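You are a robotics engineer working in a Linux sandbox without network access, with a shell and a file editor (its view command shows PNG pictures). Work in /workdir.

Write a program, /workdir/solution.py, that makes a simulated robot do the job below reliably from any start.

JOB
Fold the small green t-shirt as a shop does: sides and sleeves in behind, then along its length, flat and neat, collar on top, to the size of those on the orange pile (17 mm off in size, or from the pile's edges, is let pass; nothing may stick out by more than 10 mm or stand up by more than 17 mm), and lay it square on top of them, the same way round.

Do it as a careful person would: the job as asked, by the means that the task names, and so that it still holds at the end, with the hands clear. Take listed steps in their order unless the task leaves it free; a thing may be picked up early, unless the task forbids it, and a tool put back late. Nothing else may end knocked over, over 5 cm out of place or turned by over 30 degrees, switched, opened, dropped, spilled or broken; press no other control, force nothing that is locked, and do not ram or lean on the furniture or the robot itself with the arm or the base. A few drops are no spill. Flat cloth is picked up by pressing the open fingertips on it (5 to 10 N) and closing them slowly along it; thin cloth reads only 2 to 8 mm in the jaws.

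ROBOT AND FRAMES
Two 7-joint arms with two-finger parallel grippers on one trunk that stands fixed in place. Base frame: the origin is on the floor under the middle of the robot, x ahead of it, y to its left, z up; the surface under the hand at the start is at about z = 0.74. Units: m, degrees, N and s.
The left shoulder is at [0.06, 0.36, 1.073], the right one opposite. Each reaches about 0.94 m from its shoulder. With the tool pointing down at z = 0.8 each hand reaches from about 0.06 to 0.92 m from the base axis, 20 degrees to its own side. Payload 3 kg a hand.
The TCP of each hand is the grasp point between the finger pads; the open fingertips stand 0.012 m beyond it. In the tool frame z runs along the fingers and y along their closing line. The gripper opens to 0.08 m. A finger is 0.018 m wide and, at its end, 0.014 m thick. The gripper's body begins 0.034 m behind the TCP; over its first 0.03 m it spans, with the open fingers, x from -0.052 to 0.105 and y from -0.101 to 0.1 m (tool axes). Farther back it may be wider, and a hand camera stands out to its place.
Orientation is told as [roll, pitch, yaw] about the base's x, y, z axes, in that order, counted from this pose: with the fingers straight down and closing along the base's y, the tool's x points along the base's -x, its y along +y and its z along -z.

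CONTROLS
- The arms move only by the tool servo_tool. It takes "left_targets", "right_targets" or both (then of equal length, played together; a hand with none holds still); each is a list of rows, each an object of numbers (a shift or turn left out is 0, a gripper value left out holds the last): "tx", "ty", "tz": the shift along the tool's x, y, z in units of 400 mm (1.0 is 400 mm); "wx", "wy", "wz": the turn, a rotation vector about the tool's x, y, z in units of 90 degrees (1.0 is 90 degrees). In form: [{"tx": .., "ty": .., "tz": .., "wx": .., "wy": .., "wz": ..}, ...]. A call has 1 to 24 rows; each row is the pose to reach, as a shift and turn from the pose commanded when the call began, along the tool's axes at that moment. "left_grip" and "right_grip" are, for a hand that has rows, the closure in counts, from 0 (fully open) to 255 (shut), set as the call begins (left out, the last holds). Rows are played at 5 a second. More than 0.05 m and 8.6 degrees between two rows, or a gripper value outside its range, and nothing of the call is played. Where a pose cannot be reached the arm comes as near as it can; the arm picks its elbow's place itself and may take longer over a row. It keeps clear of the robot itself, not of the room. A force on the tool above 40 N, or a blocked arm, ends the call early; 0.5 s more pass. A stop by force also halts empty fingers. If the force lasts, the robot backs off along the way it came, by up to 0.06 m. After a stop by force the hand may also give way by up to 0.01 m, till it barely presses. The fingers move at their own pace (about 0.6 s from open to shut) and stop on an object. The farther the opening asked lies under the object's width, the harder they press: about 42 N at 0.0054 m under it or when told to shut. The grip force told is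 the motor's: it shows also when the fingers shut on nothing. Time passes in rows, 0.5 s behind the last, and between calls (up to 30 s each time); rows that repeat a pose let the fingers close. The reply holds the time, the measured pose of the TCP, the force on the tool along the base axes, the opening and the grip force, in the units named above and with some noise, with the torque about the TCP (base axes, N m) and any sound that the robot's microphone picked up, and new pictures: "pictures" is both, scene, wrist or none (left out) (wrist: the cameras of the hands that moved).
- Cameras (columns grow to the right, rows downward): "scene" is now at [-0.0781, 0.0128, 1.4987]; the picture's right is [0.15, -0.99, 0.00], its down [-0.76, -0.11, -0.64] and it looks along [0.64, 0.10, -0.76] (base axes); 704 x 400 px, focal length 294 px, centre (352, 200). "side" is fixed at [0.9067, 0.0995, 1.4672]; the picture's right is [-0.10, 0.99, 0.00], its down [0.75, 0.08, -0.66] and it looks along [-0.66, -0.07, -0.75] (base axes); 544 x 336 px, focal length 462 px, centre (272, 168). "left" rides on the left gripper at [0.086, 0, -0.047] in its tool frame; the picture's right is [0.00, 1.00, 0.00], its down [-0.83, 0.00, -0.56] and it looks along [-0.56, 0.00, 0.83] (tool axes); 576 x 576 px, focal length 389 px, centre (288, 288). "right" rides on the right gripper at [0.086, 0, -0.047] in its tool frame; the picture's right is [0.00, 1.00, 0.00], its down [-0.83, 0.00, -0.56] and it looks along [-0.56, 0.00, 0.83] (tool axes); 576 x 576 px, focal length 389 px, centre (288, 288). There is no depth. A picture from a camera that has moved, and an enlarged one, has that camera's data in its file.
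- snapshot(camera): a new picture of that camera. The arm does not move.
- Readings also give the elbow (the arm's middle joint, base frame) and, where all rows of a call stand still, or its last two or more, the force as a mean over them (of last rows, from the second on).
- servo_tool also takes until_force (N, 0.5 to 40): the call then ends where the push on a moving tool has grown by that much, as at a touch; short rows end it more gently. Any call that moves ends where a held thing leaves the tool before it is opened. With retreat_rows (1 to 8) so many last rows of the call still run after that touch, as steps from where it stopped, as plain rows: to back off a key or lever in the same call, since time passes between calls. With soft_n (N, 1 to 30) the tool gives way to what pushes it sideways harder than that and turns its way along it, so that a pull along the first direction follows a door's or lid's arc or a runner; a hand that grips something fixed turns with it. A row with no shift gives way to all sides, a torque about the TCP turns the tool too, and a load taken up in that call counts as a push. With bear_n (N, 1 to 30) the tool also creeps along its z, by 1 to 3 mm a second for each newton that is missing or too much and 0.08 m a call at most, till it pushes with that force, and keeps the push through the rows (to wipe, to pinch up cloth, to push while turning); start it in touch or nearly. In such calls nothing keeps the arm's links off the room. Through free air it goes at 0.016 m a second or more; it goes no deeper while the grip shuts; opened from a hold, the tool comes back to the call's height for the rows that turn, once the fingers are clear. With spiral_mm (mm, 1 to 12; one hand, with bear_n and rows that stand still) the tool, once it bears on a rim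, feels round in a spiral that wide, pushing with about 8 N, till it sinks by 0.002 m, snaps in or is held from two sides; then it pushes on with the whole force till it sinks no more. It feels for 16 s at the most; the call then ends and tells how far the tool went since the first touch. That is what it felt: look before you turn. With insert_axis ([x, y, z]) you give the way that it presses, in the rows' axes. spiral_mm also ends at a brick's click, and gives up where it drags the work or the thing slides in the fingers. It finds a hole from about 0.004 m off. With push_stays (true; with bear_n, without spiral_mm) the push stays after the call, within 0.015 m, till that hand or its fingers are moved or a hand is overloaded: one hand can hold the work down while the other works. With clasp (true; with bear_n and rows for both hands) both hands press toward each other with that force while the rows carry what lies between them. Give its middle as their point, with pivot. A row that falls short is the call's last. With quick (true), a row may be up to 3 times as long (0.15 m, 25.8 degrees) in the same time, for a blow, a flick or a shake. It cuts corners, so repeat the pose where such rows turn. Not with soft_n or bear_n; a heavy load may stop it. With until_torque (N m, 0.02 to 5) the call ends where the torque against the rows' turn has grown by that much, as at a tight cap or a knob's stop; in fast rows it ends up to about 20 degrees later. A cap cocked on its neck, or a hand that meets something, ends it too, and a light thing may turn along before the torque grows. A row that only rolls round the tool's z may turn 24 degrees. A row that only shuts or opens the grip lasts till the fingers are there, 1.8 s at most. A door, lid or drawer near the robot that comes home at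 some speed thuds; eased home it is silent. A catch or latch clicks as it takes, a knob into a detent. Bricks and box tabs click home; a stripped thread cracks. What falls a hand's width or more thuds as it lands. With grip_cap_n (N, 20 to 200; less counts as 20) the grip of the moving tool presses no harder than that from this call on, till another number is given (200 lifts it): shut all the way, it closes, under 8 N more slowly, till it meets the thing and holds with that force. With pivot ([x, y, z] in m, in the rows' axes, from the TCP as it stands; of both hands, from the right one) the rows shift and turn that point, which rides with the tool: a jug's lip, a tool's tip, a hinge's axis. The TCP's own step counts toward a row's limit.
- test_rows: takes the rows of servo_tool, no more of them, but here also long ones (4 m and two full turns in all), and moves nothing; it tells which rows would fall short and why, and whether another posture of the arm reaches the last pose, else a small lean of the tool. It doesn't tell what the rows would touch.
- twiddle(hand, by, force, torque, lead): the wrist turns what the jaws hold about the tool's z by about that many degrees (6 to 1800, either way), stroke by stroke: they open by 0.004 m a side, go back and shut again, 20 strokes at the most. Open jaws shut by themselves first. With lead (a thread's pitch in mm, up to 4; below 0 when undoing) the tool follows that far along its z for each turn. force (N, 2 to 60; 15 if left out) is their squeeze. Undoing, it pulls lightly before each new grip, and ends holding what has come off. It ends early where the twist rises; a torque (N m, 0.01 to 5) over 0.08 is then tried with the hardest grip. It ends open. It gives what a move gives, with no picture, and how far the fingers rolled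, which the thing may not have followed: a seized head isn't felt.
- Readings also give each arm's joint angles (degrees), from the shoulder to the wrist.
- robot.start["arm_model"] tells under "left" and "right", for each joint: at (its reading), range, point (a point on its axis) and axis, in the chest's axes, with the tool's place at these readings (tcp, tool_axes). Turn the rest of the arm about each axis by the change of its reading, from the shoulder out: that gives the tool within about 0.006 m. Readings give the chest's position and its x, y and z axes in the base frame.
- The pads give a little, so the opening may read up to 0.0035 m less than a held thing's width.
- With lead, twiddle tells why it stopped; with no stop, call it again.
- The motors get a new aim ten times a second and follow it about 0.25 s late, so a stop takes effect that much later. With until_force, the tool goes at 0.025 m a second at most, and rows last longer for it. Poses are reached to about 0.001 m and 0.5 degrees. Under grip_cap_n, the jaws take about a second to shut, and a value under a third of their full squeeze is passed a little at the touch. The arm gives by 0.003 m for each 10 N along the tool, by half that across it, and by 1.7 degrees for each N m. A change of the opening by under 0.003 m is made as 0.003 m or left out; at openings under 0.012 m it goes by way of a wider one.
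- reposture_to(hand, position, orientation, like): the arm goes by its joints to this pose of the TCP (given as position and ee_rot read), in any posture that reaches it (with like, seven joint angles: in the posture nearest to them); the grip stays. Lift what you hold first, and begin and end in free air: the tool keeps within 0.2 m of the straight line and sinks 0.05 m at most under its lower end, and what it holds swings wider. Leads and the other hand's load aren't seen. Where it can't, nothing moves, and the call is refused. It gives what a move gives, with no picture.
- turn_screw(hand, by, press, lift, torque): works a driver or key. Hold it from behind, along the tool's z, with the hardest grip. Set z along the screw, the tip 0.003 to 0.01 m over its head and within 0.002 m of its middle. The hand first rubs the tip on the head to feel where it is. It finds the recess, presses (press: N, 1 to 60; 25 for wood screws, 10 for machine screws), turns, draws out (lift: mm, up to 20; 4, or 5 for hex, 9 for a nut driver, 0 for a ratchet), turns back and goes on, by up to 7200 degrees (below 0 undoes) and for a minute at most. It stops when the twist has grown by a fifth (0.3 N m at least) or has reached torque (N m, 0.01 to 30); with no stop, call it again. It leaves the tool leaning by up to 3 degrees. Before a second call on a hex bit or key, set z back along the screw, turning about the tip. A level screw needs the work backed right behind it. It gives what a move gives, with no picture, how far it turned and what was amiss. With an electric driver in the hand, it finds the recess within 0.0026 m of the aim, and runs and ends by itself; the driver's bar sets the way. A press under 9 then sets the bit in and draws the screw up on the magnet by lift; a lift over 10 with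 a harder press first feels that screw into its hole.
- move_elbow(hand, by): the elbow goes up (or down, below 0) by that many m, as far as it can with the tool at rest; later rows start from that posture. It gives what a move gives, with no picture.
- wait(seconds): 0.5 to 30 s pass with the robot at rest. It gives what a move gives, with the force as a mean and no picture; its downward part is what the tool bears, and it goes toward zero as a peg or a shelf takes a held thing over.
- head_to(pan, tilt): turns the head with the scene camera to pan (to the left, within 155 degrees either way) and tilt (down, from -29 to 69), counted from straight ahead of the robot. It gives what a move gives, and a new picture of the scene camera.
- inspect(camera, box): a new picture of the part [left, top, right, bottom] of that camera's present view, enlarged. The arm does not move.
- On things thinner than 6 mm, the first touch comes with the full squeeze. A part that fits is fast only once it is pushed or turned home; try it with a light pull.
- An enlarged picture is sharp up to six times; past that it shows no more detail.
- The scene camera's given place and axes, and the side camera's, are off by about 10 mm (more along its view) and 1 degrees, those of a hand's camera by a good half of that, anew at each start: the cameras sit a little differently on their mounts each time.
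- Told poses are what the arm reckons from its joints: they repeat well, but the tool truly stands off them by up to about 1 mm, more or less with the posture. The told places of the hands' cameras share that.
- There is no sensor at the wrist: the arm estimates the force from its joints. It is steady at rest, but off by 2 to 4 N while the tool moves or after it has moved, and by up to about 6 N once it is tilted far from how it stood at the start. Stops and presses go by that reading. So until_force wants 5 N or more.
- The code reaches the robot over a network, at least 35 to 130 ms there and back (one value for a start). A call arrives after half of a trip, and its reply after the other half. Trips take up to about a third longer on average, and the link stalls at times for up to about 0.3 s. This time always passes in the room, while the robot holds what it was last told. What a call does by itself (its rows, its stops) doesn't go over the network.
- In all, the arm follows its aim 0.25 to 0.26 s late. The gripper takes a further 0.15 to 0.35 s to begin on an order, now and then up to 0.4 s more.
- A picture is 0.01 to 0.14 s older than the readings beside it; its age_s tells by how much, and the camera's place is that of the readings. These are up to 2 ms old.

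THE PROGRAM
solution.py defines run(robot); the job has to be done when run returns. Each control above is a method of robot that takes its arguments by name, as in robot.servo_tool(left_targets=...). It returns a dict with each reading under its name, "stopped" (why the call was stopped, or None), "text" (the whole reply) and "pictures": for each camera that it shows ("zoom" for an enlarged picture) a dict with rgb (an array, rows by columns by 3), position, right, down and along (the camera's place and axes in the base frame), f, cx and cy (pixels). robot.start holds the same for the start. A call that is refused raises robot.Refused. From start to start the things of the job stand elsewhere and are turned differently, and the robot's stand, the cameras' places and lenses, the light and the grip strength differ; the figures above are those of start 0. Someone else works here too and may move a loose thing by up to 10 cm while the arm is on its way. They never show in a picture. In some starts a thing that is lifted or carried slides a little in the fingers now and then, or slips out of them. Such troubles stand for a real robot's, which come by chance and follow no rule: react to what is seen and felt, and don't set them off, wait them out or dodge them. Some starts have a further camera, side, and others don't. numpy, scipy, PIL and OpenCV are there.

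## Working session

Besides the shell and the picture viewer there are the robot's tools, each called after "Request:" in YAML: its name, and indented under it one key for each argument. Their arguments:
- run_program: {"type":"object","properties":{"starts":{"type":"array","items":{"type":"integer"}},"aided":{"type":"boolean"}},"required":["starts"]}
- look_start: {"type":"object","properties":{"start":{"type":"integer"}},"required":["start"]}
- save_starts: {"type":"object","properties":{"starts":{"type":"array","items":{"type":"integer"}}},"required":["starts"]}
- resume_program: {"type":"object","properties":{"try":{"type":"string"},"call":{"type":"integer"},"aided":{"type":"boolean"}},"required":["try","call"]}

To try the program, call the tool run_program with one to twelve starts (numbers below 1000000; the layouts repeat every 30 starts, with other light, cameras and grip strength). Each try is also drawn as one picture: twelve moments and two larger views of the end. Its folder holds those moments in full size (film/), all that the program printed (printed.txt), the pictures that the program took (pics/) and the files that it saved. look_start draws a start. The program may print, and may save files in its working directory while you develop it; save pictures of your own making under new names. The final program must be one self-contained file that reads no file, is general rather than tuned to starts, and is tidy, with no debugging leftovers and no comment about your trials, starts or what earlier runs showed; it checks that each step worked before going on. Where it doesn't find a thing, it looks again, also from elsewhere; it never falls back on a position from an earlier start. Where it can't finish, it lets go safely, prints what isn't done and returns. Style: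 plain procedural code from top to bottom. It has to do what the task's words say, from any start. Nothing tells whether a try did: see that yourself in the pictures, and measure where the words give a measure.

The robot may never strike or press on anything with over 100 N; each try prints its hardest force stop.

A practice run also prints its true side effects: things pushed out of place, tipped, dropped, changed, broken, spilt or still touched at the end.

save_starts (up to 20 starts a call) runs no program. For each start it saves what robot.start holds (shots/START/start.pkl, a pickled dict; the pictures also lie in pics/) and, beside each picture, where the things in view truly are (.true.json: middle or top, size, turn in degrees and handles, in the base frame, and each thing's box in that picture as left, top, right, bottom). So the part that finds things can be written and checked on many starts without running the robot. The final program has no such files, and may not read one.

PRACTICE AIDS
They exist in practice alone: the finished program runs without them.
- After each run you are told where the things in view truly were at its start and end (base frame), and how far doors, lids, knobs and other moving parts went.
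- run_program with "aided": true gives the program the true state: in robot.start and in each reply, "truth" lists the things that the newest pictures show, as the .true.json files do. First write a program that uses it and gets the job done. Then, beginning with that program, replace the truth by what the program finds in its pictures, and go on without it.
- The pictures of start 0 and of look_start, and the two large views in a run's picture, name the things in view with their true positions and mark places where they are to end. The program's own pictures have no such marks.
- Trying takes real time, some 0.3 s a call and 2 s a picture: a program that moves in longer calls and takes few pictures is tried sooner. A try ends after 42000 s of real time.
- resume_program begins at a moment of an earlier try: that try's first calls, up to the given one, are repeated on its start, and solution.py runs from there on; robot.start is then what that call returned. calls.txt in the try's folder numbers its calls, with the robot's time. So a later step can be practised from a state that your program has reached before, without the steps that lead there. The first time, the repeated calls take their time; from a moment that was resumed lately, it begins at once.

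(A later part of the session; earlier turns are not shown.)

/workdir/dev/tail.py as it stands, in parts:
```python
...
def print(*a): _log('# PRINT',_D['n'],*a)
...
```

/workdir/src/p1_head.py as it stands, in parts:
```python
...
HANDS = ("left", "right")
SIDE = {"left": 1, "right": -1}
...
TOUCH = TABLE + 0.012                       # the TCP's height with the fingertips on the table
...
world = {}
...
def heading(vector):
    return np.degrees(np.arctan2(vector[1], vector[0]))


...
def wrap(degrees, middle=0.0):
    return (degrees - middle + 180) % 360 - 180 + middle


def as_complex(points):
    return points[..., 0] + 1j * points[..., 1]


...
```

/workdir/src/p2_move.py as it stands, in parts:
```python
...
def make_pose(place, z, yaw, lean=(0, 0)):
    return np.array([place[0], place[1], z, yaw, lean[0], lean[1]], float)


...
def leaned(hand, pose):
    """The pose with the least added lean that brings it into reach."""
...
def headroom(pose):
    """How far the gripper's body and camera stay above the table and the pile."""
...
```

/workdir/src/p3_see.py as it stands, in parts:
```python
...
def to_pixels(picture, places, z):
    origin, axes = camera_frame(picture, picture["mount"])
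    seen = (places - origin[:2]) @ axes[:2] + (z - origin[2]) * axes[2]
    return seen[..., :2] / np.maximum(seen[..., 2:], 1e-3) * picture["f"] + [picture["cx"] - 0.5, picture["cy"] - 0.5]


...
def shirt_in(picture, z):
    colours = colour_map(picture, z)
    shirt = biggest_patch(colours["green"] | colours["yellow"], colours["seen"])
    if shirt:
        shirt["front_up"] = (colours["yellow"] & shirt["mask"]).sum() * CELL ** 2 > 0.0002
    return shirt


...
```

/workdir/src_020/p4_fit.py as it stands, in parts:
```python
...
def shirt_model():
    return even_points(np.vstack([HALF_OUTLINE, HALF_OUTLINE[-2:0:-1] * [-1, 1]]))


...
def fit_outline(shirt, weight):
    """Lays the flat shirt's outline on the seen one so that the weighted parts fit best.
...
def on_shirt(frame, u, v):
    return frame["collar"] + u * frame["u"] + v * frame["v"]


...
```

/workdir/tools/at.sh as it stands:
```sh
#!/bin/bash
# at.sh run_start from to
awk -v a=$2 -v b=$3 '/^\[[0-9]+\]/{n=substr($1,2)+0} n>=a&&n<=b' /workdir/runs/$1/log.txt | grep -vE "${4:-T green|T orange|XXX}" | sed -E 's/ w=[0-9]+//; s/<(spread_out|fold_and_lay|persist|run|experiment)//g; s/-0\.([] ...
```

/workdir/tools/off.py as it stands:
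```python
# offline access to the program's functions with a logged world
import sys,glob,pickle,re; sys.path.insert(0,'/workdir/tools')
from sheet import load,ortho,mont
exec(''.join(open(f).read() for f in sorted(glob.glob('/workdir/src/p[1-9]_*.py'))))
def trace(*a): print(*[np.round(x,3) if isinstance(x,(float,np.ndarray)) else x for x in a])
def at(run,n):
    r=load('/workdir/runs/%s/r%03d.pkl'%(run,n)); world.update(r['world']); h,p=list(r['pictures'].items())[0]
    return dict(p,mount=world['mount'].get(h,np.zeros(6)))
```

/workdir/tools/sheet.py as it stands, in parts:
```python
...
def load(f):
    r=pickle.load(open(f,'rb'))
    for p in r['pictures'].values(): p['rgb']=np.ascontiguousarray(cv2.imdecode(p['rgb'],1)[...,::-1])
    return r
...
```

View /tmp/l.png

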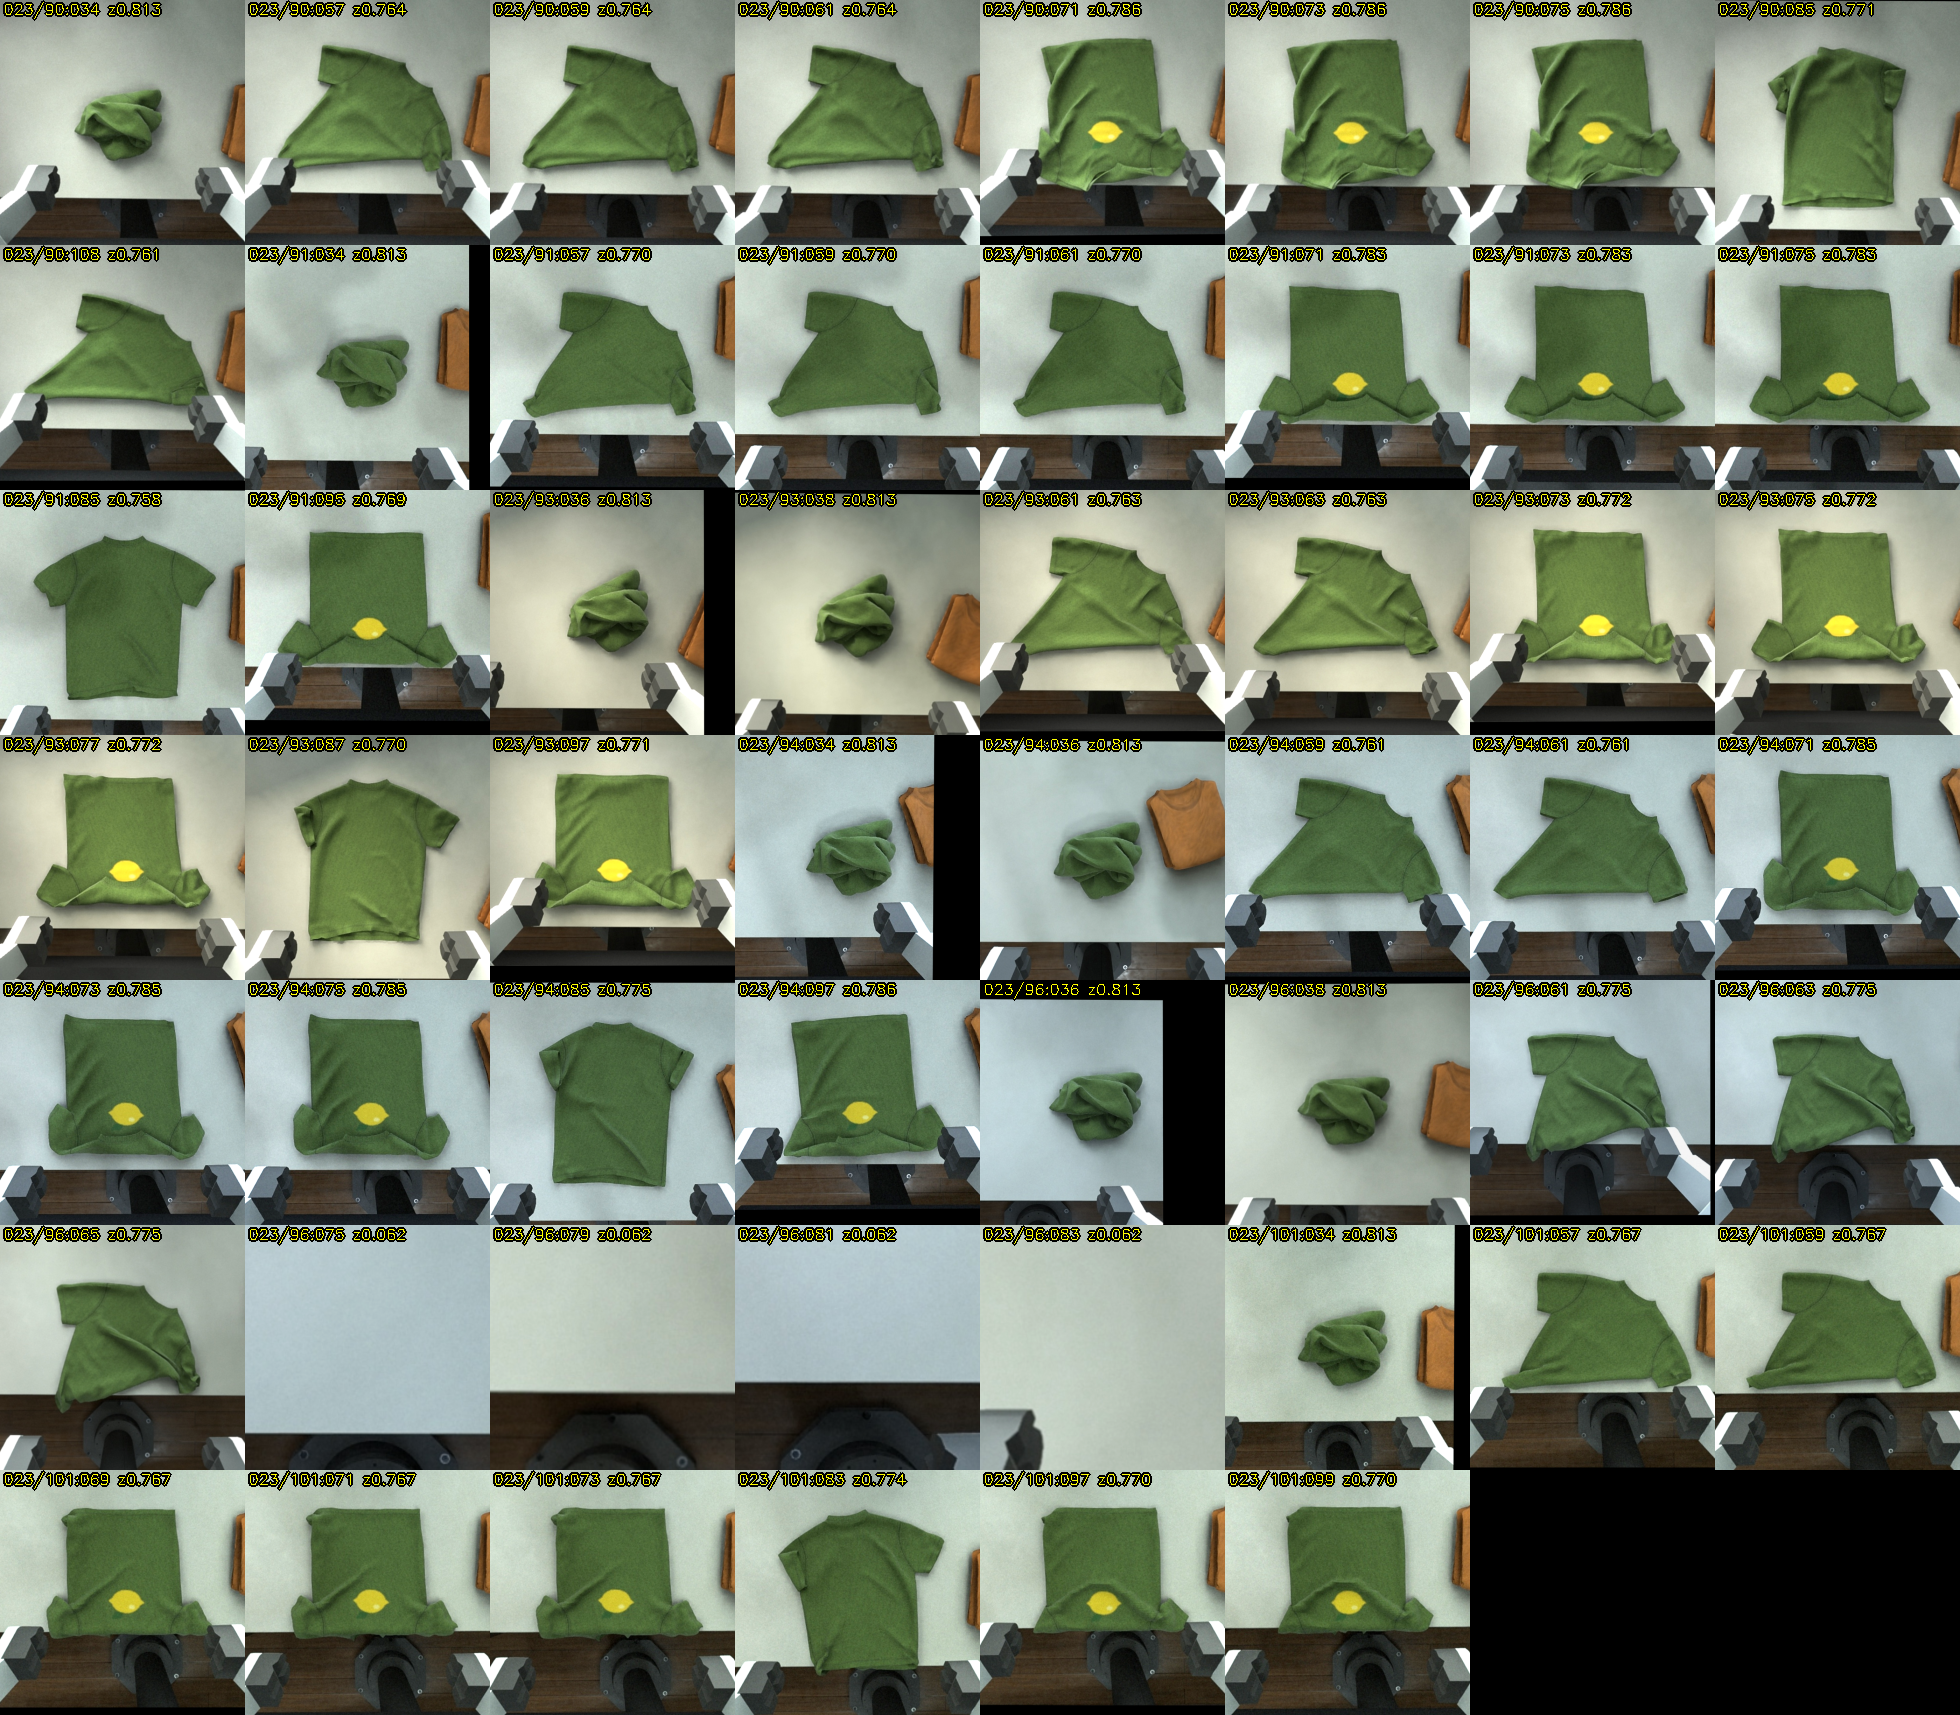

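```bash
cd /workdir && cat > /tmp/o.py <<'EOF'
exec(open('tools/off.py').read())
ims=[]
for run,n in(('023_start91',75),('023_start91',85),('023_start91',99),('023_start91',109),('023_start93',77),('023_start93',87),('023_start93',101),('023_start93',111),('023_start94',75),('023_start94',85),('023_start90',75),('023_start90',85)):
    p=at(run,n); r=load('/workdir/runs/%s/r%03d.pkl'%(run,n))
    t=[t for t in r['truth'] if 'green' in t['name']][0]; c=np.array(t['own_corners'])[:2]
    print(run,n,np.linalg.norm(c[0]-c[1]).round(3),c[:,2])
    im=cv2.resize(p['rgb'][...,::-1],None,fx=2,fy=2,interpolation=cv2.INTER_CUBIC); im=np.clip(im*(200/np.percentile(im,85)),0,255).astype(np.uint8)
    px=(to_pixels(p,c[:,:2],0.744)+.5)*2
    for q in px: cv2.circle(im,tuple(q.astype(int)),4,(0,0,255),1)
    m=px.mean(0).astype(int); im=cv2.copyMakeBorder(im,400,400,400,400,0); m+=400; ims.append(im[m[1]-150:m[1]+150,m[0]-320:m[0]+320])
cv2.imwrite('/tmp/l.png',np.vstack([np.hstack(ims[i:i+3]) for i in range(0,12,3)]))
EOF
python /tmp/o.py; tools/at.sh 023_start96 45 76 | cut -c1-200 | grep -v "T green\|  q "
```

```text
023_start91 75 0.289 [0.742 0.743]
023_start91 85 0.295 [0.752 0.754]
023_start91 99 0.298 [0.742 0.742]
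023_start91 109 0.294 [0.755 0.754]
023_start93 77 0.284 [0.742 0.745]
023_start93 87 0.283 [0.749 0.755]
023_start93 101 0.289 [0.742 0.742]
023_start93 111 0.288 [0.745 0.758]
023_start94 75 0.279 [0.742 0.751]
023_start94 85 0.283 [0.749 0.752]
023_start90 75 0.273 [0.742 0.747]
023_start90 85 0.274 [0.744 0.747]
[45] t=58.2 hold_by_tip_and_tail<shake_out l:[0.4878,0.1097,1.014][0,34,-180] F[0,0,-1] w0.0399 r:[0.5597,-0.1993,0.9484][0,0,0] F[-1,1,0] w0.0029 
[46] t=58.2 photograph<hold_by_tip_and_tail<shake_out 
# 46 tail [0.5364,0.1447] [-0.3871,0.922]
[47] t=61.4 pinch<hold_by_tip_and_tail<shake_out l:[0.5424,0.1336,0.8795][0,0,23] F[1,-2,-2] w0.0399 r:[0.5598,-0.1996,0.9483][0,0,0] F[-1,1,1] w0.0029 
[48] t=62.5 pinch<hold_by_tip_and_tail<shake_out l:[0.5408,0.1328,0.8102][0,0,23] F[-2,0,-2] w0.0399 r:[0.56,-0.1998,0.9481][0,0,0] F[-1,1,-1] w0.0029 
[49] t=65.1 pinch<hold_by_tip_and_tail<shake_out l:[0.541,0.1341,0.7604][0,0,23] F[1,-2,-1] w0.0399 r:[0.5599,-0.1997,0.9482][0,0,0] F[-1,1,-1] w0.0029 
[50] t=66.2 stay<pinch<hold_by_tip_and_tail<shake_out l:[0.5417,0.1332,0.7568][-1,0,23] F[0,-1,6] w0.0399 r:[0.5597,-0.1997,0.9483][0,0,0] F[-1,1,-1] w0.0029 
[51] t=67.4 stay<pinch<hold_by_tip_and_tail<shake_out l:[0.5422,0.1316,0.7568][-1,0,23] F[2,-3,7] w0.0032 r:[0.5598,-0.1997,0.9482][0,0,0] F[-1,1,-1] w0.0029 
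# 51 pinch [0.0032]
[52] t=69.9 carry<carry_pair<hold_by_tip_and_tail<shake_out l:[0.6105,0.2292,1.097][1,0,20] F[1,-2,1] w0.0032 r:[0.6091,-0.1299,1.099][0,0,0] F[0,2,-1] w0.0029 
[53] t=73.7 carry<carry_pair<hold_by_tip_and_tail<shake_out l:[0.6098,0.2955,1.099][0,0,20] F[1,-4,-1] w0.0032 r:[0.6107,-0.1959,1.1][0,0,0] F[0,4,0] w0.0029 STOP stopped in row 16 (left hand): the fo
    TXT stopped in row 16 (left hand): the force on the tool changed by as much as was asked; the commanded pose now lies on the row's line, as far along as the tool got
# 53 span 0.4914
[54] t=76.3 carry<carry_pair<lift_to<lay_toward_robot l:[0.8296,0.2907,1.082][-4,-9,20] F[0,-6,-1] w0.0029 r:[0.8293,-0.1926,1.08][3,-13,0] F[1,5,1] w0.0029 
[55] t=79.5 carry<carry_pair<lay_toward_robot<hold_by_tip_and_tail l:[0.4708,0.291,0.7596][0,0,20] F[1,-5,-1] w0.0029 r:[0.4699,-0.1912,0.759][0,0,0] F[1,3,3] w0.0029 
[56] t=80.6 stay<let_go<lay_toward_robot<hold_by_tip_and_tail l:[0.4703,0.2909,0.7588][0,0,20] F[1,-2,-1] w0.0199 r:[0.4695,-0.1914,0.7584][0,0,0] F[0,1,1] w0.0199 
[57] t=82.0 let_go<lay_toward_robot<hold_by_tip_and_tail<shake_out l:[0.4496,0.291,0.8189][0,0,20] F[1,-2,0] w0.0199 r:[0.4506,-0.191,0.8176][0,0,0] F[0,1,0] w0.0199 
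[58] t=85.3 travel<look_down<search<find_shirt l:[0.5698,0.0499,1.173][0,34,180] F[0,-2,-1] w0.08 r:[0.3983,-0.52,1.05][0,0,60] F[-1,0,0] w0.08 
[59] t=86.7 park<look_down<search<find_shirt l:[0.5699,0.0497,1.172][0,34,180] F[0,-3,-1] w0.08 r:[0.4008,-0.5196,1.05][0,0,60] F[0,0,0] w0.08 
[60] t=88.8 park<look_down<search<find_shirt l:[0.5698,0.0496,1.172][0,34,180] F[0,-2,-1] w0.08 r:[0.3997,-0.5197,1.05][0,0,60] F[-1,1,1] w0.08 
[61] t=88.8 photograph<look_down<search<find_shirt 
[62] t=90.4 travel<look_down<search<find_shirt l:[0.4845,0.0042,1.173][0,34,-180] F[2,0,-3] w0.08 r:[0.4004,-0.5201,1.05][0,0,60] F[0,1,0] w0.08 
[63] t=90.4 photograph<look_down<search<find_shirt 
[64] t=93.3 travel<look_down<search<find_shirt l:[0.4005,0.5193,1.05][0,0,-60] F[1,-1,0] w0.08 r:[0.4809,-0.0043,1.174][0,34,180] F[1,1,0] w0.08 
[65] t=93.3 photograph<look_down<search<find_shirt 
# 65 look ends 0.4487 0.7022 0.804 False 0.0934
[66] t=97.4 travel<pinch<pinch_pair<hold_by_shoulders l:[0.7072,0.0511,0.8125][0,0,-97] F[0,0,1] w0.0399 r:[0.5406,-0.1799,0.8107][0,0,30] F[-1,3,1] w0.0399 
[67] t=100.3 pinch<pinch_pair<hold_by_shoulders l:[0.7096,0.0558,0.7572][0,0,-97] F[1,-2,0] w0.0399 r:[0.5413,-0.1805,0.759][0,0,30] F[1,2,1] w0.0399 
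[68] t=101.5 stay<pinch<pinch_pair<hold_by_shoulders l:[0.7099,0.0558,0.7545][0,0,-97] F[0,0,7] w0.0401 r:[0.5409,-0.1801,0.755][0,0,30] F[0,2,2] w0.0399 
[69] t=103.2 stay<pinch<pinch_pair<hold_by_shoulders l:[0.7094,0.0553,0.7547][0,0,-97] F[-1,-1,7] w0.0032 r:[0.5411,-0.18,0.7544][0,0,30] F[0,2,6] w0.0038 
# 69 pinch [0.0032,0.0038]
[70] t=107.6 carry<carry_pair<lift_to<hold_by_shoulders l:[0.8646,0.1997,1.12][20,-16,-64] F[2,-2,-3] w0.0029 r:[0.8653,-0.096,1.121][-27,-21,71] F[2,2,0] w0.0038 
[71] t=111.3 carry<carry_pair<hold_by_shoulders l:[0.4046,0.1982,0.7651][0,0,-61] F[2,-2,-2] w0.0029 r:[0.405,-0.0981,0.7654][0,-1,66] F[0,2,1] w0.0038 
[72] t=112.5 stay<let_go<hold_by_shoulders l:[0.405,0.1987,0.7653][0,0,-61] F[1,-2,-2] w0.0199 r:[0.4052,-0.0982,0.7654][0,0,66] F[0,1,1] w0.0197 
[73] t=113.7 let_go<hold_by_shoulders l:[0.3848,0.199,0.8256][0,0,-61] F[0,-1,1] w0.0199 r:[0.385,-0.0977,0.8248][0,0,66] F[0,0,0] w0.0197 
[74] t=116.2 travel<look_down<search<find_shirt l:[0.5698,0.0489,1.172][0,34,180] F[2,0,0] w0.0798 r:[0.3987,-0.5206,1.049][0,0,60] F[0,1,1] w0.08 
[75] t=116.2 photograph<look_down<search<find_shirt 
[76] t=119.0 travel<look_down<search<find_shirt l:[0.3966,0.5183,1.05][0,0,-60] F[0,0,-2] w0.0798 r:[0.468,-0.2991,1.172][0,34,-180] F[1,2,-2] w0.08 
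```

View /tmp/l.png

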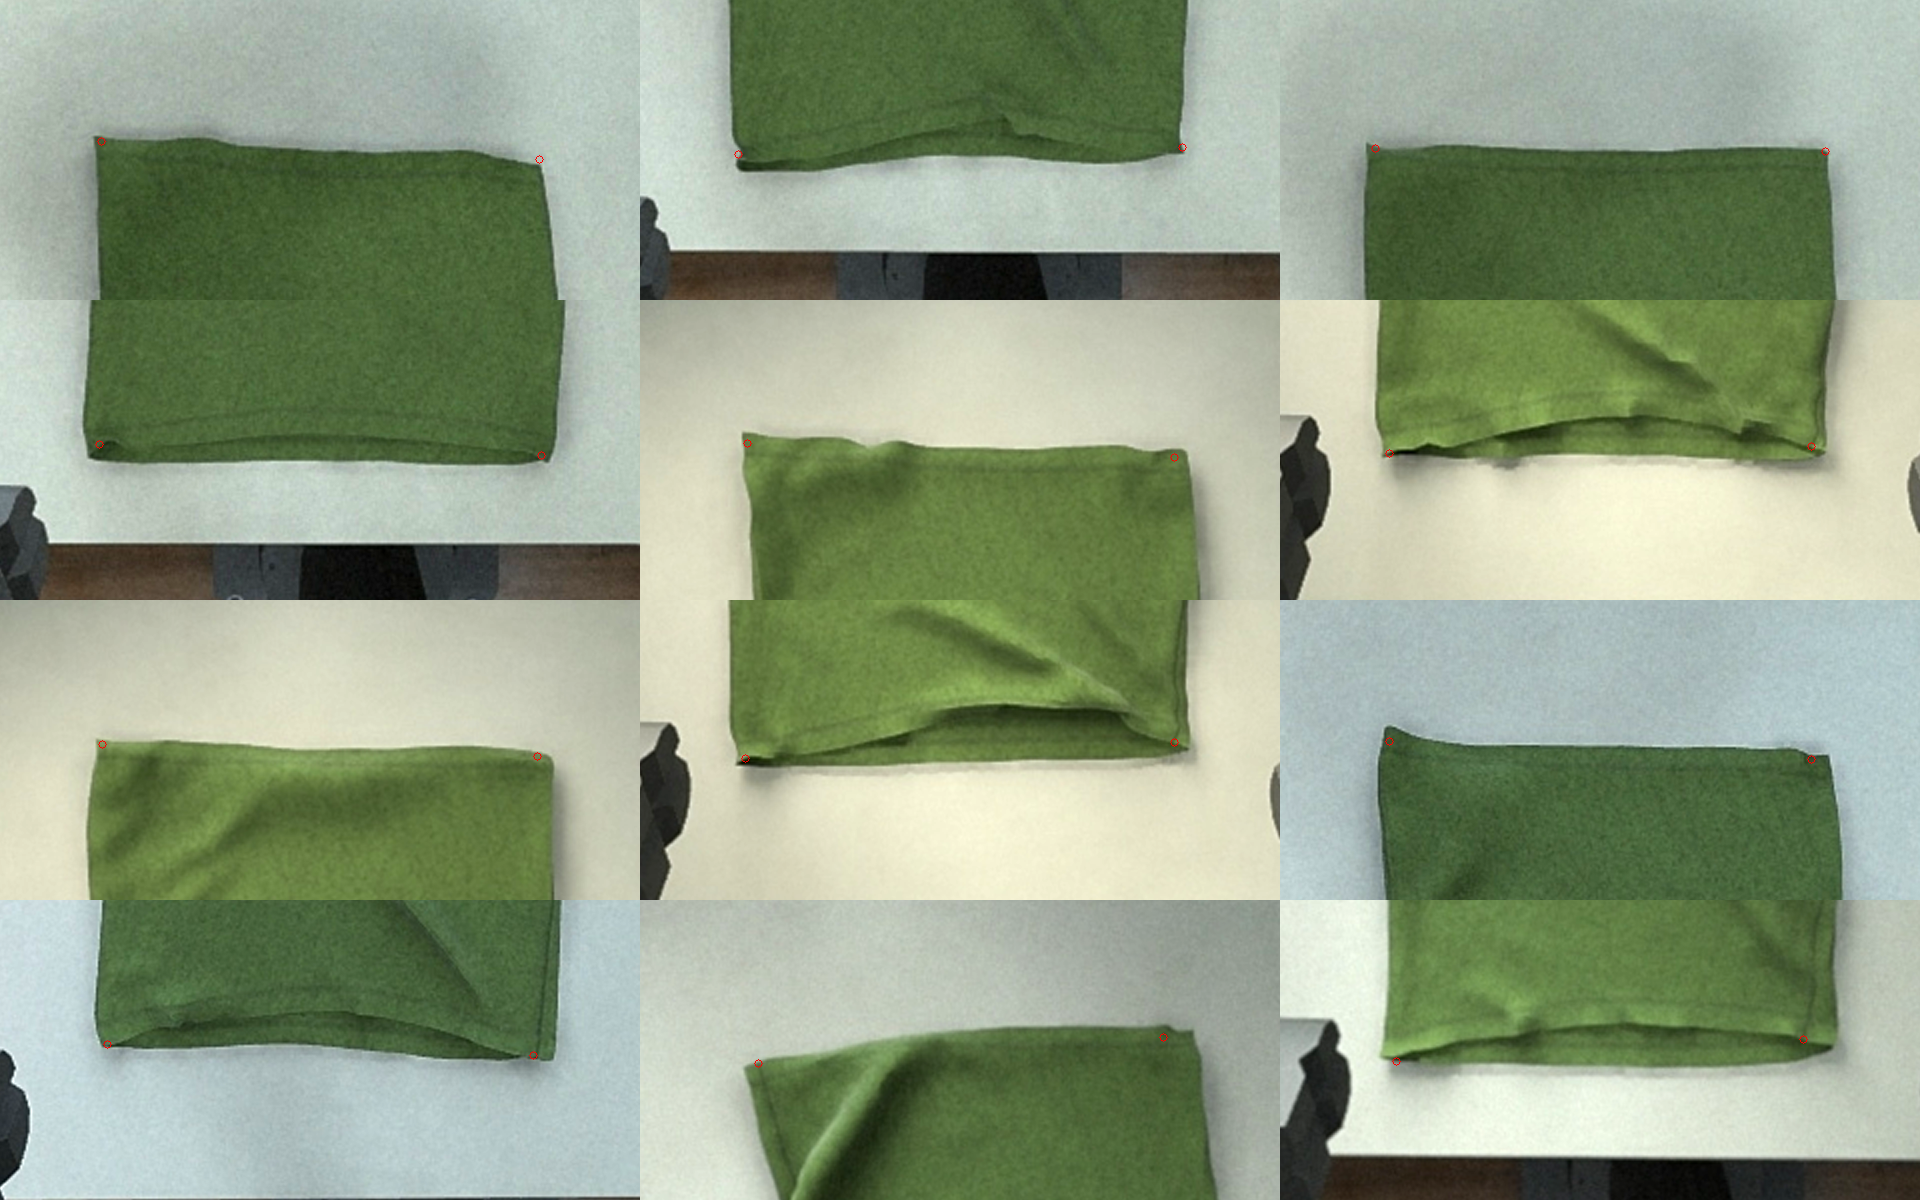

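```bash
cd /workdir; tools/at.sh 023_start113 131 141 | cut -c1-200 | grep -v "T green\|  q \|T orange"; cat > /tmp/o.py <<'EOF'
exec(open('tools/off.py').read())
import copy
for run,n in(('023_start101',175),('023_start104',360),('023_start116',461)):
    import os
    while not os.path.exists('runs/%s/r%03d.pkl'%(run,n)): n+=1
    p=at(run,n); shirt=shirt_in(p,0.745); u,v=shirt_model()[0].T
    f=fit_outline(shirt,1.0*((np.abs(u)<0.135)|(v>0.2))); f['u']=f['u']*np.sign(f['u'][1]); print(run,n,f['collar'],world['pile']['middle'])
    for hand in HANDS:
        first,last=(on_shirt(f,SIDE[hand]*a,b) for a,b in ((0.10,0.105),(0.26,0.16)))
        yaw=wrap(heading(first-last),-60*SIDE[hand])
        for q in (first,last):
            ps=leaned(hand,make_pose(q,TOUCH+0.007,yaw)); print(' ',hand,ps.round(3),headroom(ps).round(3))
EOF
python /tmp/o.py; tools/at.sh 023_start106 148 155 | cut -c1-200 | grep -v "  q \|T orange"
```

```text
[131] t=241.9 travel<look_down<search<find_shirt l:[0.4416,0.0506,1.173][0,34,180] F[0,3,0] w0.08 r:[0.4005,-0.5198,1.05][0,0,60] F[1,1,0] w0.08 
[132] t=241.9 photograph<look_down<search<find_shirt<read_face_down 
[133] t=243.6 travel<look_down<search<find_shirt l:[0.4331,0.0474,1.173][0,34,-180] F[-1,2,1] w0.08 r:[0.3998,-0.5198,1.05][0,0,60] F[1,1,0] w0.08 
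[134] t=243.6 photograph<look_down<search<find_shirt<read_face_down 
# 134 fold -1 0.1635 0.115 0.0826
# 134 fold -1 0.1061 0.3992 0.085
[135] t=243.6 all_in_reach<<genexpr><side_fold_paths<fold_side l:[0.4331,0.0474,1.173][0,34,-180] F[-1,2,1] w0.08 r:[0.3998,-0.5198,1.05][0,0,60] F[1,1,0] w0.08 
    TXT every row is in reach
[136] t=248.4 travel<pinch<fold_side l:[0.5849,-0.095,0.81][0,0,-13] F[0,-1,1] w0.04 r:[0.3161,0.0229,0.8109][0,-20,-12] F[0,2,-2] w0.04 
[137] t=250.2 pinch<fold_side l:[0.5844,-0.0953,0.7917][0,0,-13] F[0,1,3] w0.04 r:[0.3173,0.0242,0.7905][0,-20,-12] F[-1,0,-1] w0.04 STOP stopped in row 4 (left hand): the force on the tool changed by
    TXT stopped in row 4 (left hand): the force on the tool changed by as much as was asked; the commanded pose now lies on the row's line, as far along as the tool got
[138] t=251.3 stay<pinch<fold_side l:[0.5845,-0.0953,0.7902][0,0,-13] F[-1,2,5] w0.04 r:[0.3197,0.0241,0.7837][0,-20,-12] F[-1,0,-1] w0.04 
[139] t=252.5 stay<pinch<fold_side l:[0.5845,-0.0949,0.79][0,0,-13] F[0,1,4] w0.0 r:[0.3196,0.0242,0.7838][0,-20,-12] F[-1,0,-1] w0.0 
[140] t=253.9 stay<pinch<fold_side l:[0.5848,-0.0942,0.7883][0,0,-13] F[2,1,4] w0.0 r:[0.3227,0.0229,0.7753][0,-20,-12] F[0,1,-1] w0.0 
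# 140 pinch [0,0]
[141] t=256.0 stay<pinch<fold_side l:[0.585,-0.0949,0.7902][0,0,-13] F[1,0,4] w0.04 r:[0.3225,0.023,0.7754][0,-20,-12] F[0,1,-1] w0.04 
023_start101 175 [0.87771025 0.16359055] [ 0.6178161  -0.24721515]
  left [  0.765   0.255   0.759 -66.408   0.      0.   ] 0.053
  left [  0.697   0.41    0.759 -66.408   0.      0.   ] 0.053
  right [7.8100e-01 5.5000e-02 7.5900e-01 7.5651e+01 2.2529e+01 1.2979e+01] 0.008
  right [ 0.739 -0.108  0.759 75.651  0.     0.   ] 0.011
023_start104 360 [0.97025572 0.05876352] [ 0.79882836 -0.3648044 ]
  left [  0.863   0.157   0.759 -69.87   23.266  -5.891] 0.009
  left [  0.805   0.315   0.759 -69.87    0.      0.   ] 0.053
  right [ 8.6700e-01 -4.3000e-02  7.5900e-01  7.2189e+01  6.8890e+01  2.7022e+01] -0.066
  right [ 0.816 -0.204  0.759 72.189  3.918  0.807] 0.006
023_start116 461 [0.88098444 0.20688884] [ 0.7099685  -0.22756399]
  left [  0.768   0.298   0.759 -66.152   0.      0.   ] 0.053
  left [  0.699   0.452   0.759 -66.152   0.      0.   ] 0.053
  right [ 0.785  0.098  0.759 75.907 62.546 39.547] -0.06
  right [ 7.4400e-01 -6.6000e-02  7.5900e-01  7.5907e+01  0.0000e+00  0.0000e+00] 0.011
[148] t=285.2 photograph<look_down<search<find_shirt<read_strip 
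# 148 strip [0.1688,0.1713,0.1745,0.176,0.1654] 0.4312 [-0.9716,-0.2367]
[149] t=289.3 travel<pinch<pinch_pair<fold_length l:[0.384,0.1283,0.8098][8,-8,-77] F[-2,0,-1] w0.052 r:[0.4145,-0.0026,0.808][-8,-12,105] F[0,-1,2] w0.052 
[150] t=292.3 pinch<pinch_pair<fold_length l:[0.3832,0.1288,0.7599][8,-8,-77] F[-1,0,1] w0.052 r:[0.4141,-0.0023,0.7603][-8,-12,105] F[0,0,2] w0.052 
[151] t=293.6 stay<pinch<pinch_pair<fold_length l:[0.3833,0.1286,0.7589][8,-8,-77] F[-1,1,6] w0.0517 r:[0.4149,-0.0021,0.7583][-8,-12,104] F[0,-1,4] w0.052 
[152] t=295.6 stay<pinch<pinch_pair<fold_length l:[0.3841,0.1279,0.7565][8,-8,-77] F[1,0,2] w0.0025 r:[0.4156,-0.0008,0.7556][-8,-12,104] F[-1,0,7] w0.0032 
# 152 pinch [0.0025,0.0032]
[153] t=299.8 carry<carry_pair<fold_length l:[0.7333,0.2116,0.7761][0,-13,-76] F[-1,-1,0] w0.0025 r:[0.7645,0.0829,0.7755][-19,-20,107] F[1,-1,1] w0.0032 
[154] t=301.0 stay<let_go<fold_length l:[0.7331,0.2116,0.7763][0,-13,-76] F[-2,0,0] w0.0195 r:[0.7642,0.083,0.7757][-19,-20,107] F[0,-1,1] w0.0203 
# PRINT 154 Starting afresh: a hand would strike the table or the pile.
[155] t=302.2 stay<put_down_and_clear l:[0.7331,0.2116,0.7762][0,-13,-76] F[-2,0,0] w0.0395 r:[0.7642,0.0831,0.7759][-19,-20,107] F[0,-1,1] w0.0403 
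```

```bash
cd /workdir && python tools/looks.py /tmp/l.png '023_start116,023_start104' 12 160 0,24
```

```text
(no output)
```

View /tmp/l.png

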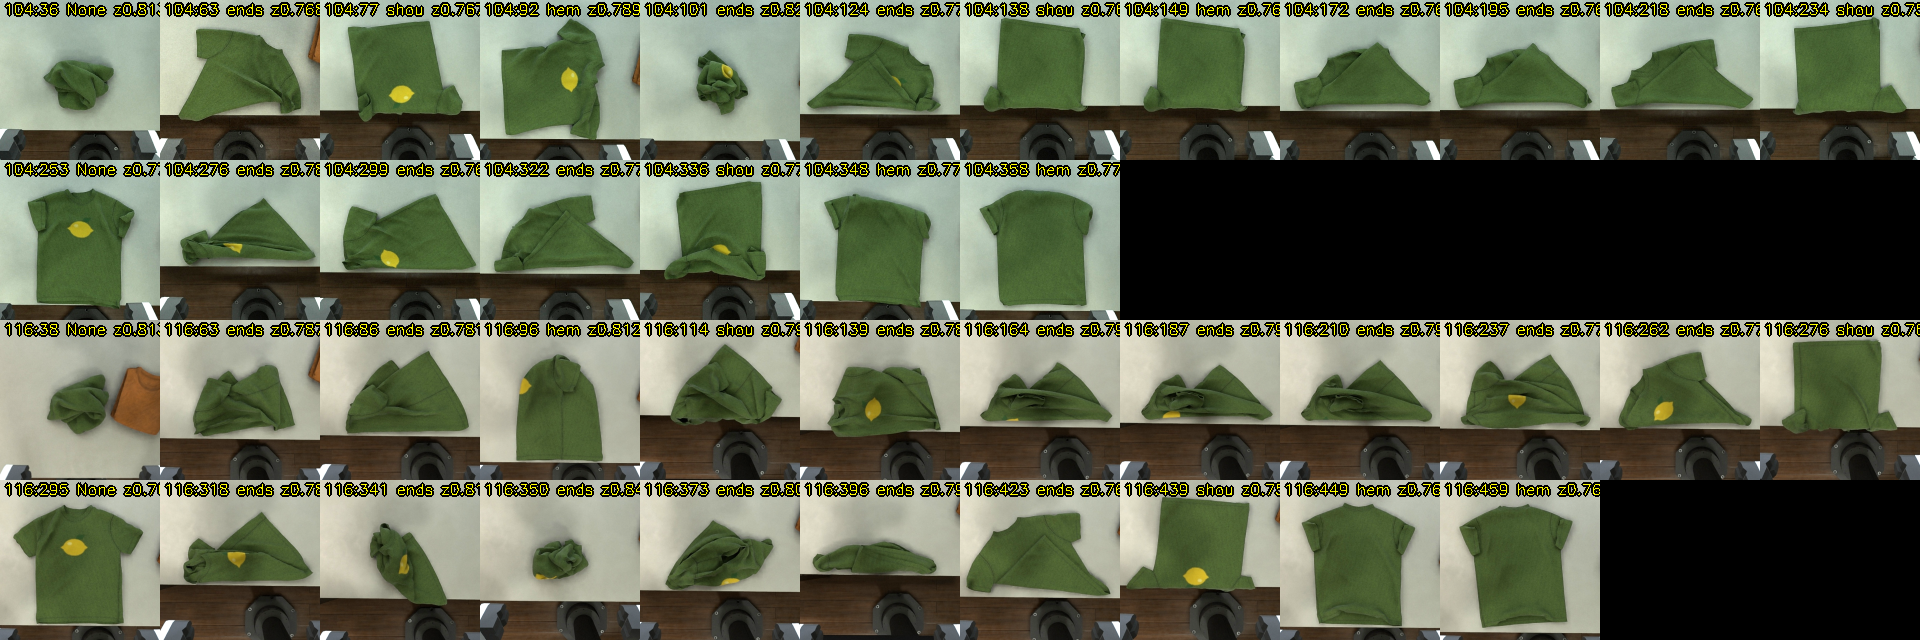

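```bash
cd /workdir && cat > tools/lenfold.py <<'EOF'
# lenfold.py pat: what the length fold did, along the strip (mm from the collar tips as seen before)
import sys,glob,re,numpy as np
for d in sorted(sum([glob.glob('/workdir/runs/'+q) for q in sys.argv[1].split(',')],[])):
    L=open(d+'/log.txt').read().split('\n'); g=None; st=None
    pos=lambda l:np.array([eval(x) for x in re.findall(r'[lr]:(\[[^\]]*\])',l)])[:,:2]
    for i,l in enumerate(L):
        if 'T green' in l: g=l
        if re.match(r'# \d+ fold ',l): folds=(globals().get('folds',[])+[round(float(l.split()[-1])*1000)])[-4:]
        if re.match(r'# \d+ strip',l):
            v=np.array(eval(l.split()[-1])); neck=lambda:np.array(eval(g.split('neck ')[1].split()[0]))[:2]; hem=lambda:np.array(eval(g.split()[2]))[:2,:2]
            o=neck()-0.011*v; st=dict(hem0=(hem()-o)@v,x=o[0]); 
        if st and 'stay<pinch' in l: st['pinch']=(pos(l)-o)@v; st['w']=re.findall(r' w(0\.\d+)',l)
        if st and 'carry<carry_pair<fold_length' in l: st['end']=(pos(l)-o)@v
        if st and re.match(r'# \d+ packet',l) and 'end' in st:
            c=(np.array(eval(l.split()[-1]))-o)@v; col=(neck()-o)@v-0.011
            f=lambda a:np.round(np.array(a)*1000).astype(int)
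            print(d[-11:],'lines',folds,'x',f(st['x']),'hem0',f(st['hem0']),'pinch',f(st['pinch']),st['w'],'end',f(st['end']),'| collar',f(col),'hem',f((hem()-o)@v-col),'fold',f(c-col)); st=None
EOF
python tools/lenfold.py '020_*,023_*'; tools/at.sh 023_start113 120 131 | cut -c1-190 | grep -v "  q \|T orange"
```

```text
020_start60 lines [90, 82, 92, 88] x 807 hem0 [427 430] pinch [422 411] ['0.0036', '0.0039'] end [90 92] | collar -6 hem [43 31] fold [232 228]
020_start62 lines [92, 84, 91, 94] x 828 hem0 [432 423] pinch [421 414] ['0.0032', '0.0032'] end [90 90] | collar 14 hem [38 53] fold [234 232]
020_start66 lines [90, 82, 88, 92] x 867 hem0 [426 427] pinch [414 419] ['0.0046', '0.0046'] end [129 130] | collar 52 hem [34 22] fold [225 221]
020_start76 lines [88, 80, 85, 103] x 840 hem0 [432 428] pinch [419 421] ['0.0031', '0.0034'] end [92 93] | collar 16 hem [35 63] fold [237 234]
020_start79 lines [90, 82, 90, 102] x 867 hem0 [437 428] pinch [434 429] ['0.0265', '0.0043'] end [106 117] | collar 53 hem [25 16] fold [214 226]
020_start86 lines [90, 82, 87, 100] x 864 hem0 [425 423] pinch [422 413] ['0.0039', '0.0063'] end [125 126] | collar 51 hem [20 44] fold [230 223]
23_start106 lines [85, 74, 91, 77] x 812 hem0 [417 426] pinch [413 419] ['0.003', '0.0032'] end [50 51] | collar 8 hem [-1 -9] fold [201 205]
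023_start90 lines [85, 74, 95, 91] x 839 hem0 [422 426] pinch [419 412] ['0.0028', '0.0034'] end [76 76] | collar 19 hem [23 21] fold [219 220]
023_start91 lines [85, 74, 90, 83] x 807 hem0 [412 423] pinch [420 410] ['0.0044', '0.0044'] end [53 53] | collar 14 hem [-5 -8] fold [206 200]
023_start93 lines [84, 73, 89, 80] x 808 hem0 [423 429] pinch [418 416] ['0.0033', '0.0039'] end [54 54] | collar 13 hem [-3 -1] fold [207 205]
023_start94 lines [85, 74, 94, 91] x 836 hem0 [427 421] pinch [420 418] ['0.0037', '0.0025'] end [65 64] | collar 5 hem [42 30] fold [228 233]
[120] t=215.8 photograph<look_down<search<find_shirt<read_face_down 
# 120 fold 1 0.2193 0.1219 0.0842
# 120 fold 1 0.1436 0.3971 0.0732
[121] t=215.8 all_in_reach<<genexpr><side_fold_paths<fold_side l:[0.4417,0.0851,1.173][0,34,180] F[-1,3,0] w0.08 r:[0.4001,-0.5194,1.05][0,0,60] F[1,2,0] w0.0794 
    TXT every row is in reach
[122] t=220.2 travel<pinch<fold_side l:[0.6645,0.2672,0.8071][0,0,-14] F[0,0,2] w0.04 r:[0.3821,0.2588,0.8112][0,-20,-14] F[0,0,-1] w0.0394 
[123] t=222.9 pinch<fold_side l:[0.6646,0.2669,0.7611][0,0,-13] F[0,2,2] w0.04 r:[0.3809,0.2592,0.7595][0,-20,-14] F[1,1,-3] w0.0394 
[124] t=224.0 stay<pinch<fold_side l:[0.6645,0.2666,0.756][0,0,-13] F[1,2,2] w0.04 r:[0.3823,0.26,0.7564][0,-20,-13] F[-2,0,8] w0.0397 
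[125] t=229.6 stay<pinch<fold_side l:[0.6656,0.2666,0.7548][0,0,-13] F[0,1,7] w0.0034 r:[0.3834,0.2598,0.7565][0,-20,-14] F[-2,-1,8] w0.0037 
# 125 pinch [0.0034,0.0037]
[126] t=233.4 carry<fold_side l:[0.6107,0.0419,0.7646][0,0,-14] F[0,0,2] w0.0034 r:[0.3572,0.1625,0.7603][0,-20,-14] F[0,2,3] w0.0031 
[127] t=235.0 stay<let_go<fold_side l:[0.6097,0.0419,0.7644][0,0,-14] F[1,1,2] w0.0205 r:[0.3577,0.1617,0.7599][0,-20,-14] F[-1,1,2] w0.0201 
[128] t=236.7 let_go<fold_side l:[0.6022,0.0074,0.8244][0,0,-14] F[0,2,1] w0.0205 r:[0.3495,0.1281,0.8188][0,-20,-14] F[-1,1,-1] w0.0201 
[129] t=239.7 travel<look_down<search<find_shirt l:[0.5554,0.1719,1.174][0,34,-180] F[0,3,0] w0.08 r:[0.4015,-0.5189,1.052][0,0,60] F[0,2,0] w0.08 
[130] t=239.7 photograph<look_down<search<find_shirt<read_face_down 
[131] t=241.9 travel<look_down<search<find_shirt l:[0.4416,0.0506,1.173][0,34,180] F[0,3,0] w0.08 r:[0.4005,-0.5198,1.05][0,0,60] F[1,1,0] w0.08 
```

```bash
cd /workdir && cat > /tmp/o.py <<'EOF'
exec(open('tools/off.py').read())
import os
data=[]
for d in sorted(glob.glob('runs/02[03]_*')+glob.glob('runs/01[5-7]_*')):
    if not os.path.exists(d+'/log.txt'): continue
    for n,rest in re.findall(r'^# (\d+) look (.*)',open(d+'/log.txt').read(),re.M):
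        try:
            p=at(d[5:],int(n)); r=load(d+'/r%03d.pkl'%int(n)); s=shirt_in(p,0.745); t=[t for t in r['truth'] if 'green' in t['name']][0]
        except Exception as e: continue
        s.pop('mask'); data.append((d[5:],int(n),rest.split(),s,np.array(t['own_corners'])[:,:2]))
pickle.dump(data,open('/tmp/looks.pkl','wb')); print(len(data))
EOF
python /tmp/o.py; cat > /tmp/o2.py <<'EOF'
exec(open('tools/off.py').read())
data=pickle.load(open('/tmp/looks.pkl','rb'))
def straight(shirt,eps):
    poly=cv2.approxPolyDP((shirt['points']*1000).astype(np.float32),eps,True)[:,0]/1000
    e=as_complex(np.roll(poly,-1,0)-poly); turn=np.degrees(np.angle(e/np.roll(e,1)))
    out=[(min(turn[k],turn[(k+1)%len(e)]),abs(e[k]),poly[k],poly[(k+1)%len(e)]) for k in range(len(e)) if 0.27<abs(e[k])<0.335]
    return max(out,key=lambda o:o[0]) if out else None
for run,n,rest,s,c in data:
    b,h,t=map(float,rest[1:4])
    if h>0.8 or (t>0.75 and rest[0]!='shoulders'): continue
    o=straight(s,14)
    if o and o[0]>40:
        err=min(max(np.linalg.norm(o[2]-c[i]),np.linalg.norm(o[3]-c[1-i])) for i in(0,1))
        print(run[:3],run[9:],n,rest[0][:4],'%.2f %.2f %.2f'%(b,h,t),'turn %d len %d err %d'%(o[0],o[1]*1000,err*1000))
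    elif rest[0]=='shoulders': print(run[:3],run[9:],n,'shou none')
EOF
python /tmp/o2.py
```

```text
210
017 30 69 shou none
017 31 69 shou 0.73 0.78 0.77 turn 84 len 294 err 14
017 31 104 shou 0.69 0.72 0.75 turn 86 len 296 err 8
017 34 75 shou none
017 34 110 shou none
017 34 140 shou none
017 36 75 shou none
017 36 110 shou 0.57 0.71 0.90 turn 85 len 285 err 50
017 36 147 shou none
017 53 94 shou 0.63 0.69 0.85 turn 83 len 292 err 5
017 53 131 shou none
017 53 166 shou none
020 60 71 shou 0.67 0.78 0.73 turn 81 len 296 err 7
020 62 75 shou 0.54 0.74 0.58 turn 80 len 288 err 4
020 76 77 shou 0.77 0.70 0.85 turn 81 len 290 err 7
020 79 75 shou none
023 101 73 shou none
023 104 276 ends 0.43 0.68 0.61 turn 77 len 283 err 4
023 104 299 ends 0.53 0.78 0.65 turn 84 len 298 err 18
023 116 114 shou 0.50 0.77 0.67 turn 78 len 275 err 130
023 116 210 ends 0.42 0.66 0.57 turn 85 len 278 err 78
023 116 237 ends 0.42 0.68 0.62 turn 76 len 275 err 56
023 116 318 ends 0.48 0.74 0.60 turn 89 len 288 err 23
023 90 75 shou none
023 90 85 hem 0.71 0.73 0.69 turn 88 len 298 err 17
023 90 124 shou 0.48 0.74 0.55 turn 85 len 299 err 7
023 91 75 shou 0.53 0.71 0.58 turn 79 len 291 err 6
023 93 77 shou 0.49 0.70 0.61 turn 81 len 290 err 6
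023 94 75 shou 0.50 0.72 0.55 turn 80 len 288 err 8
```

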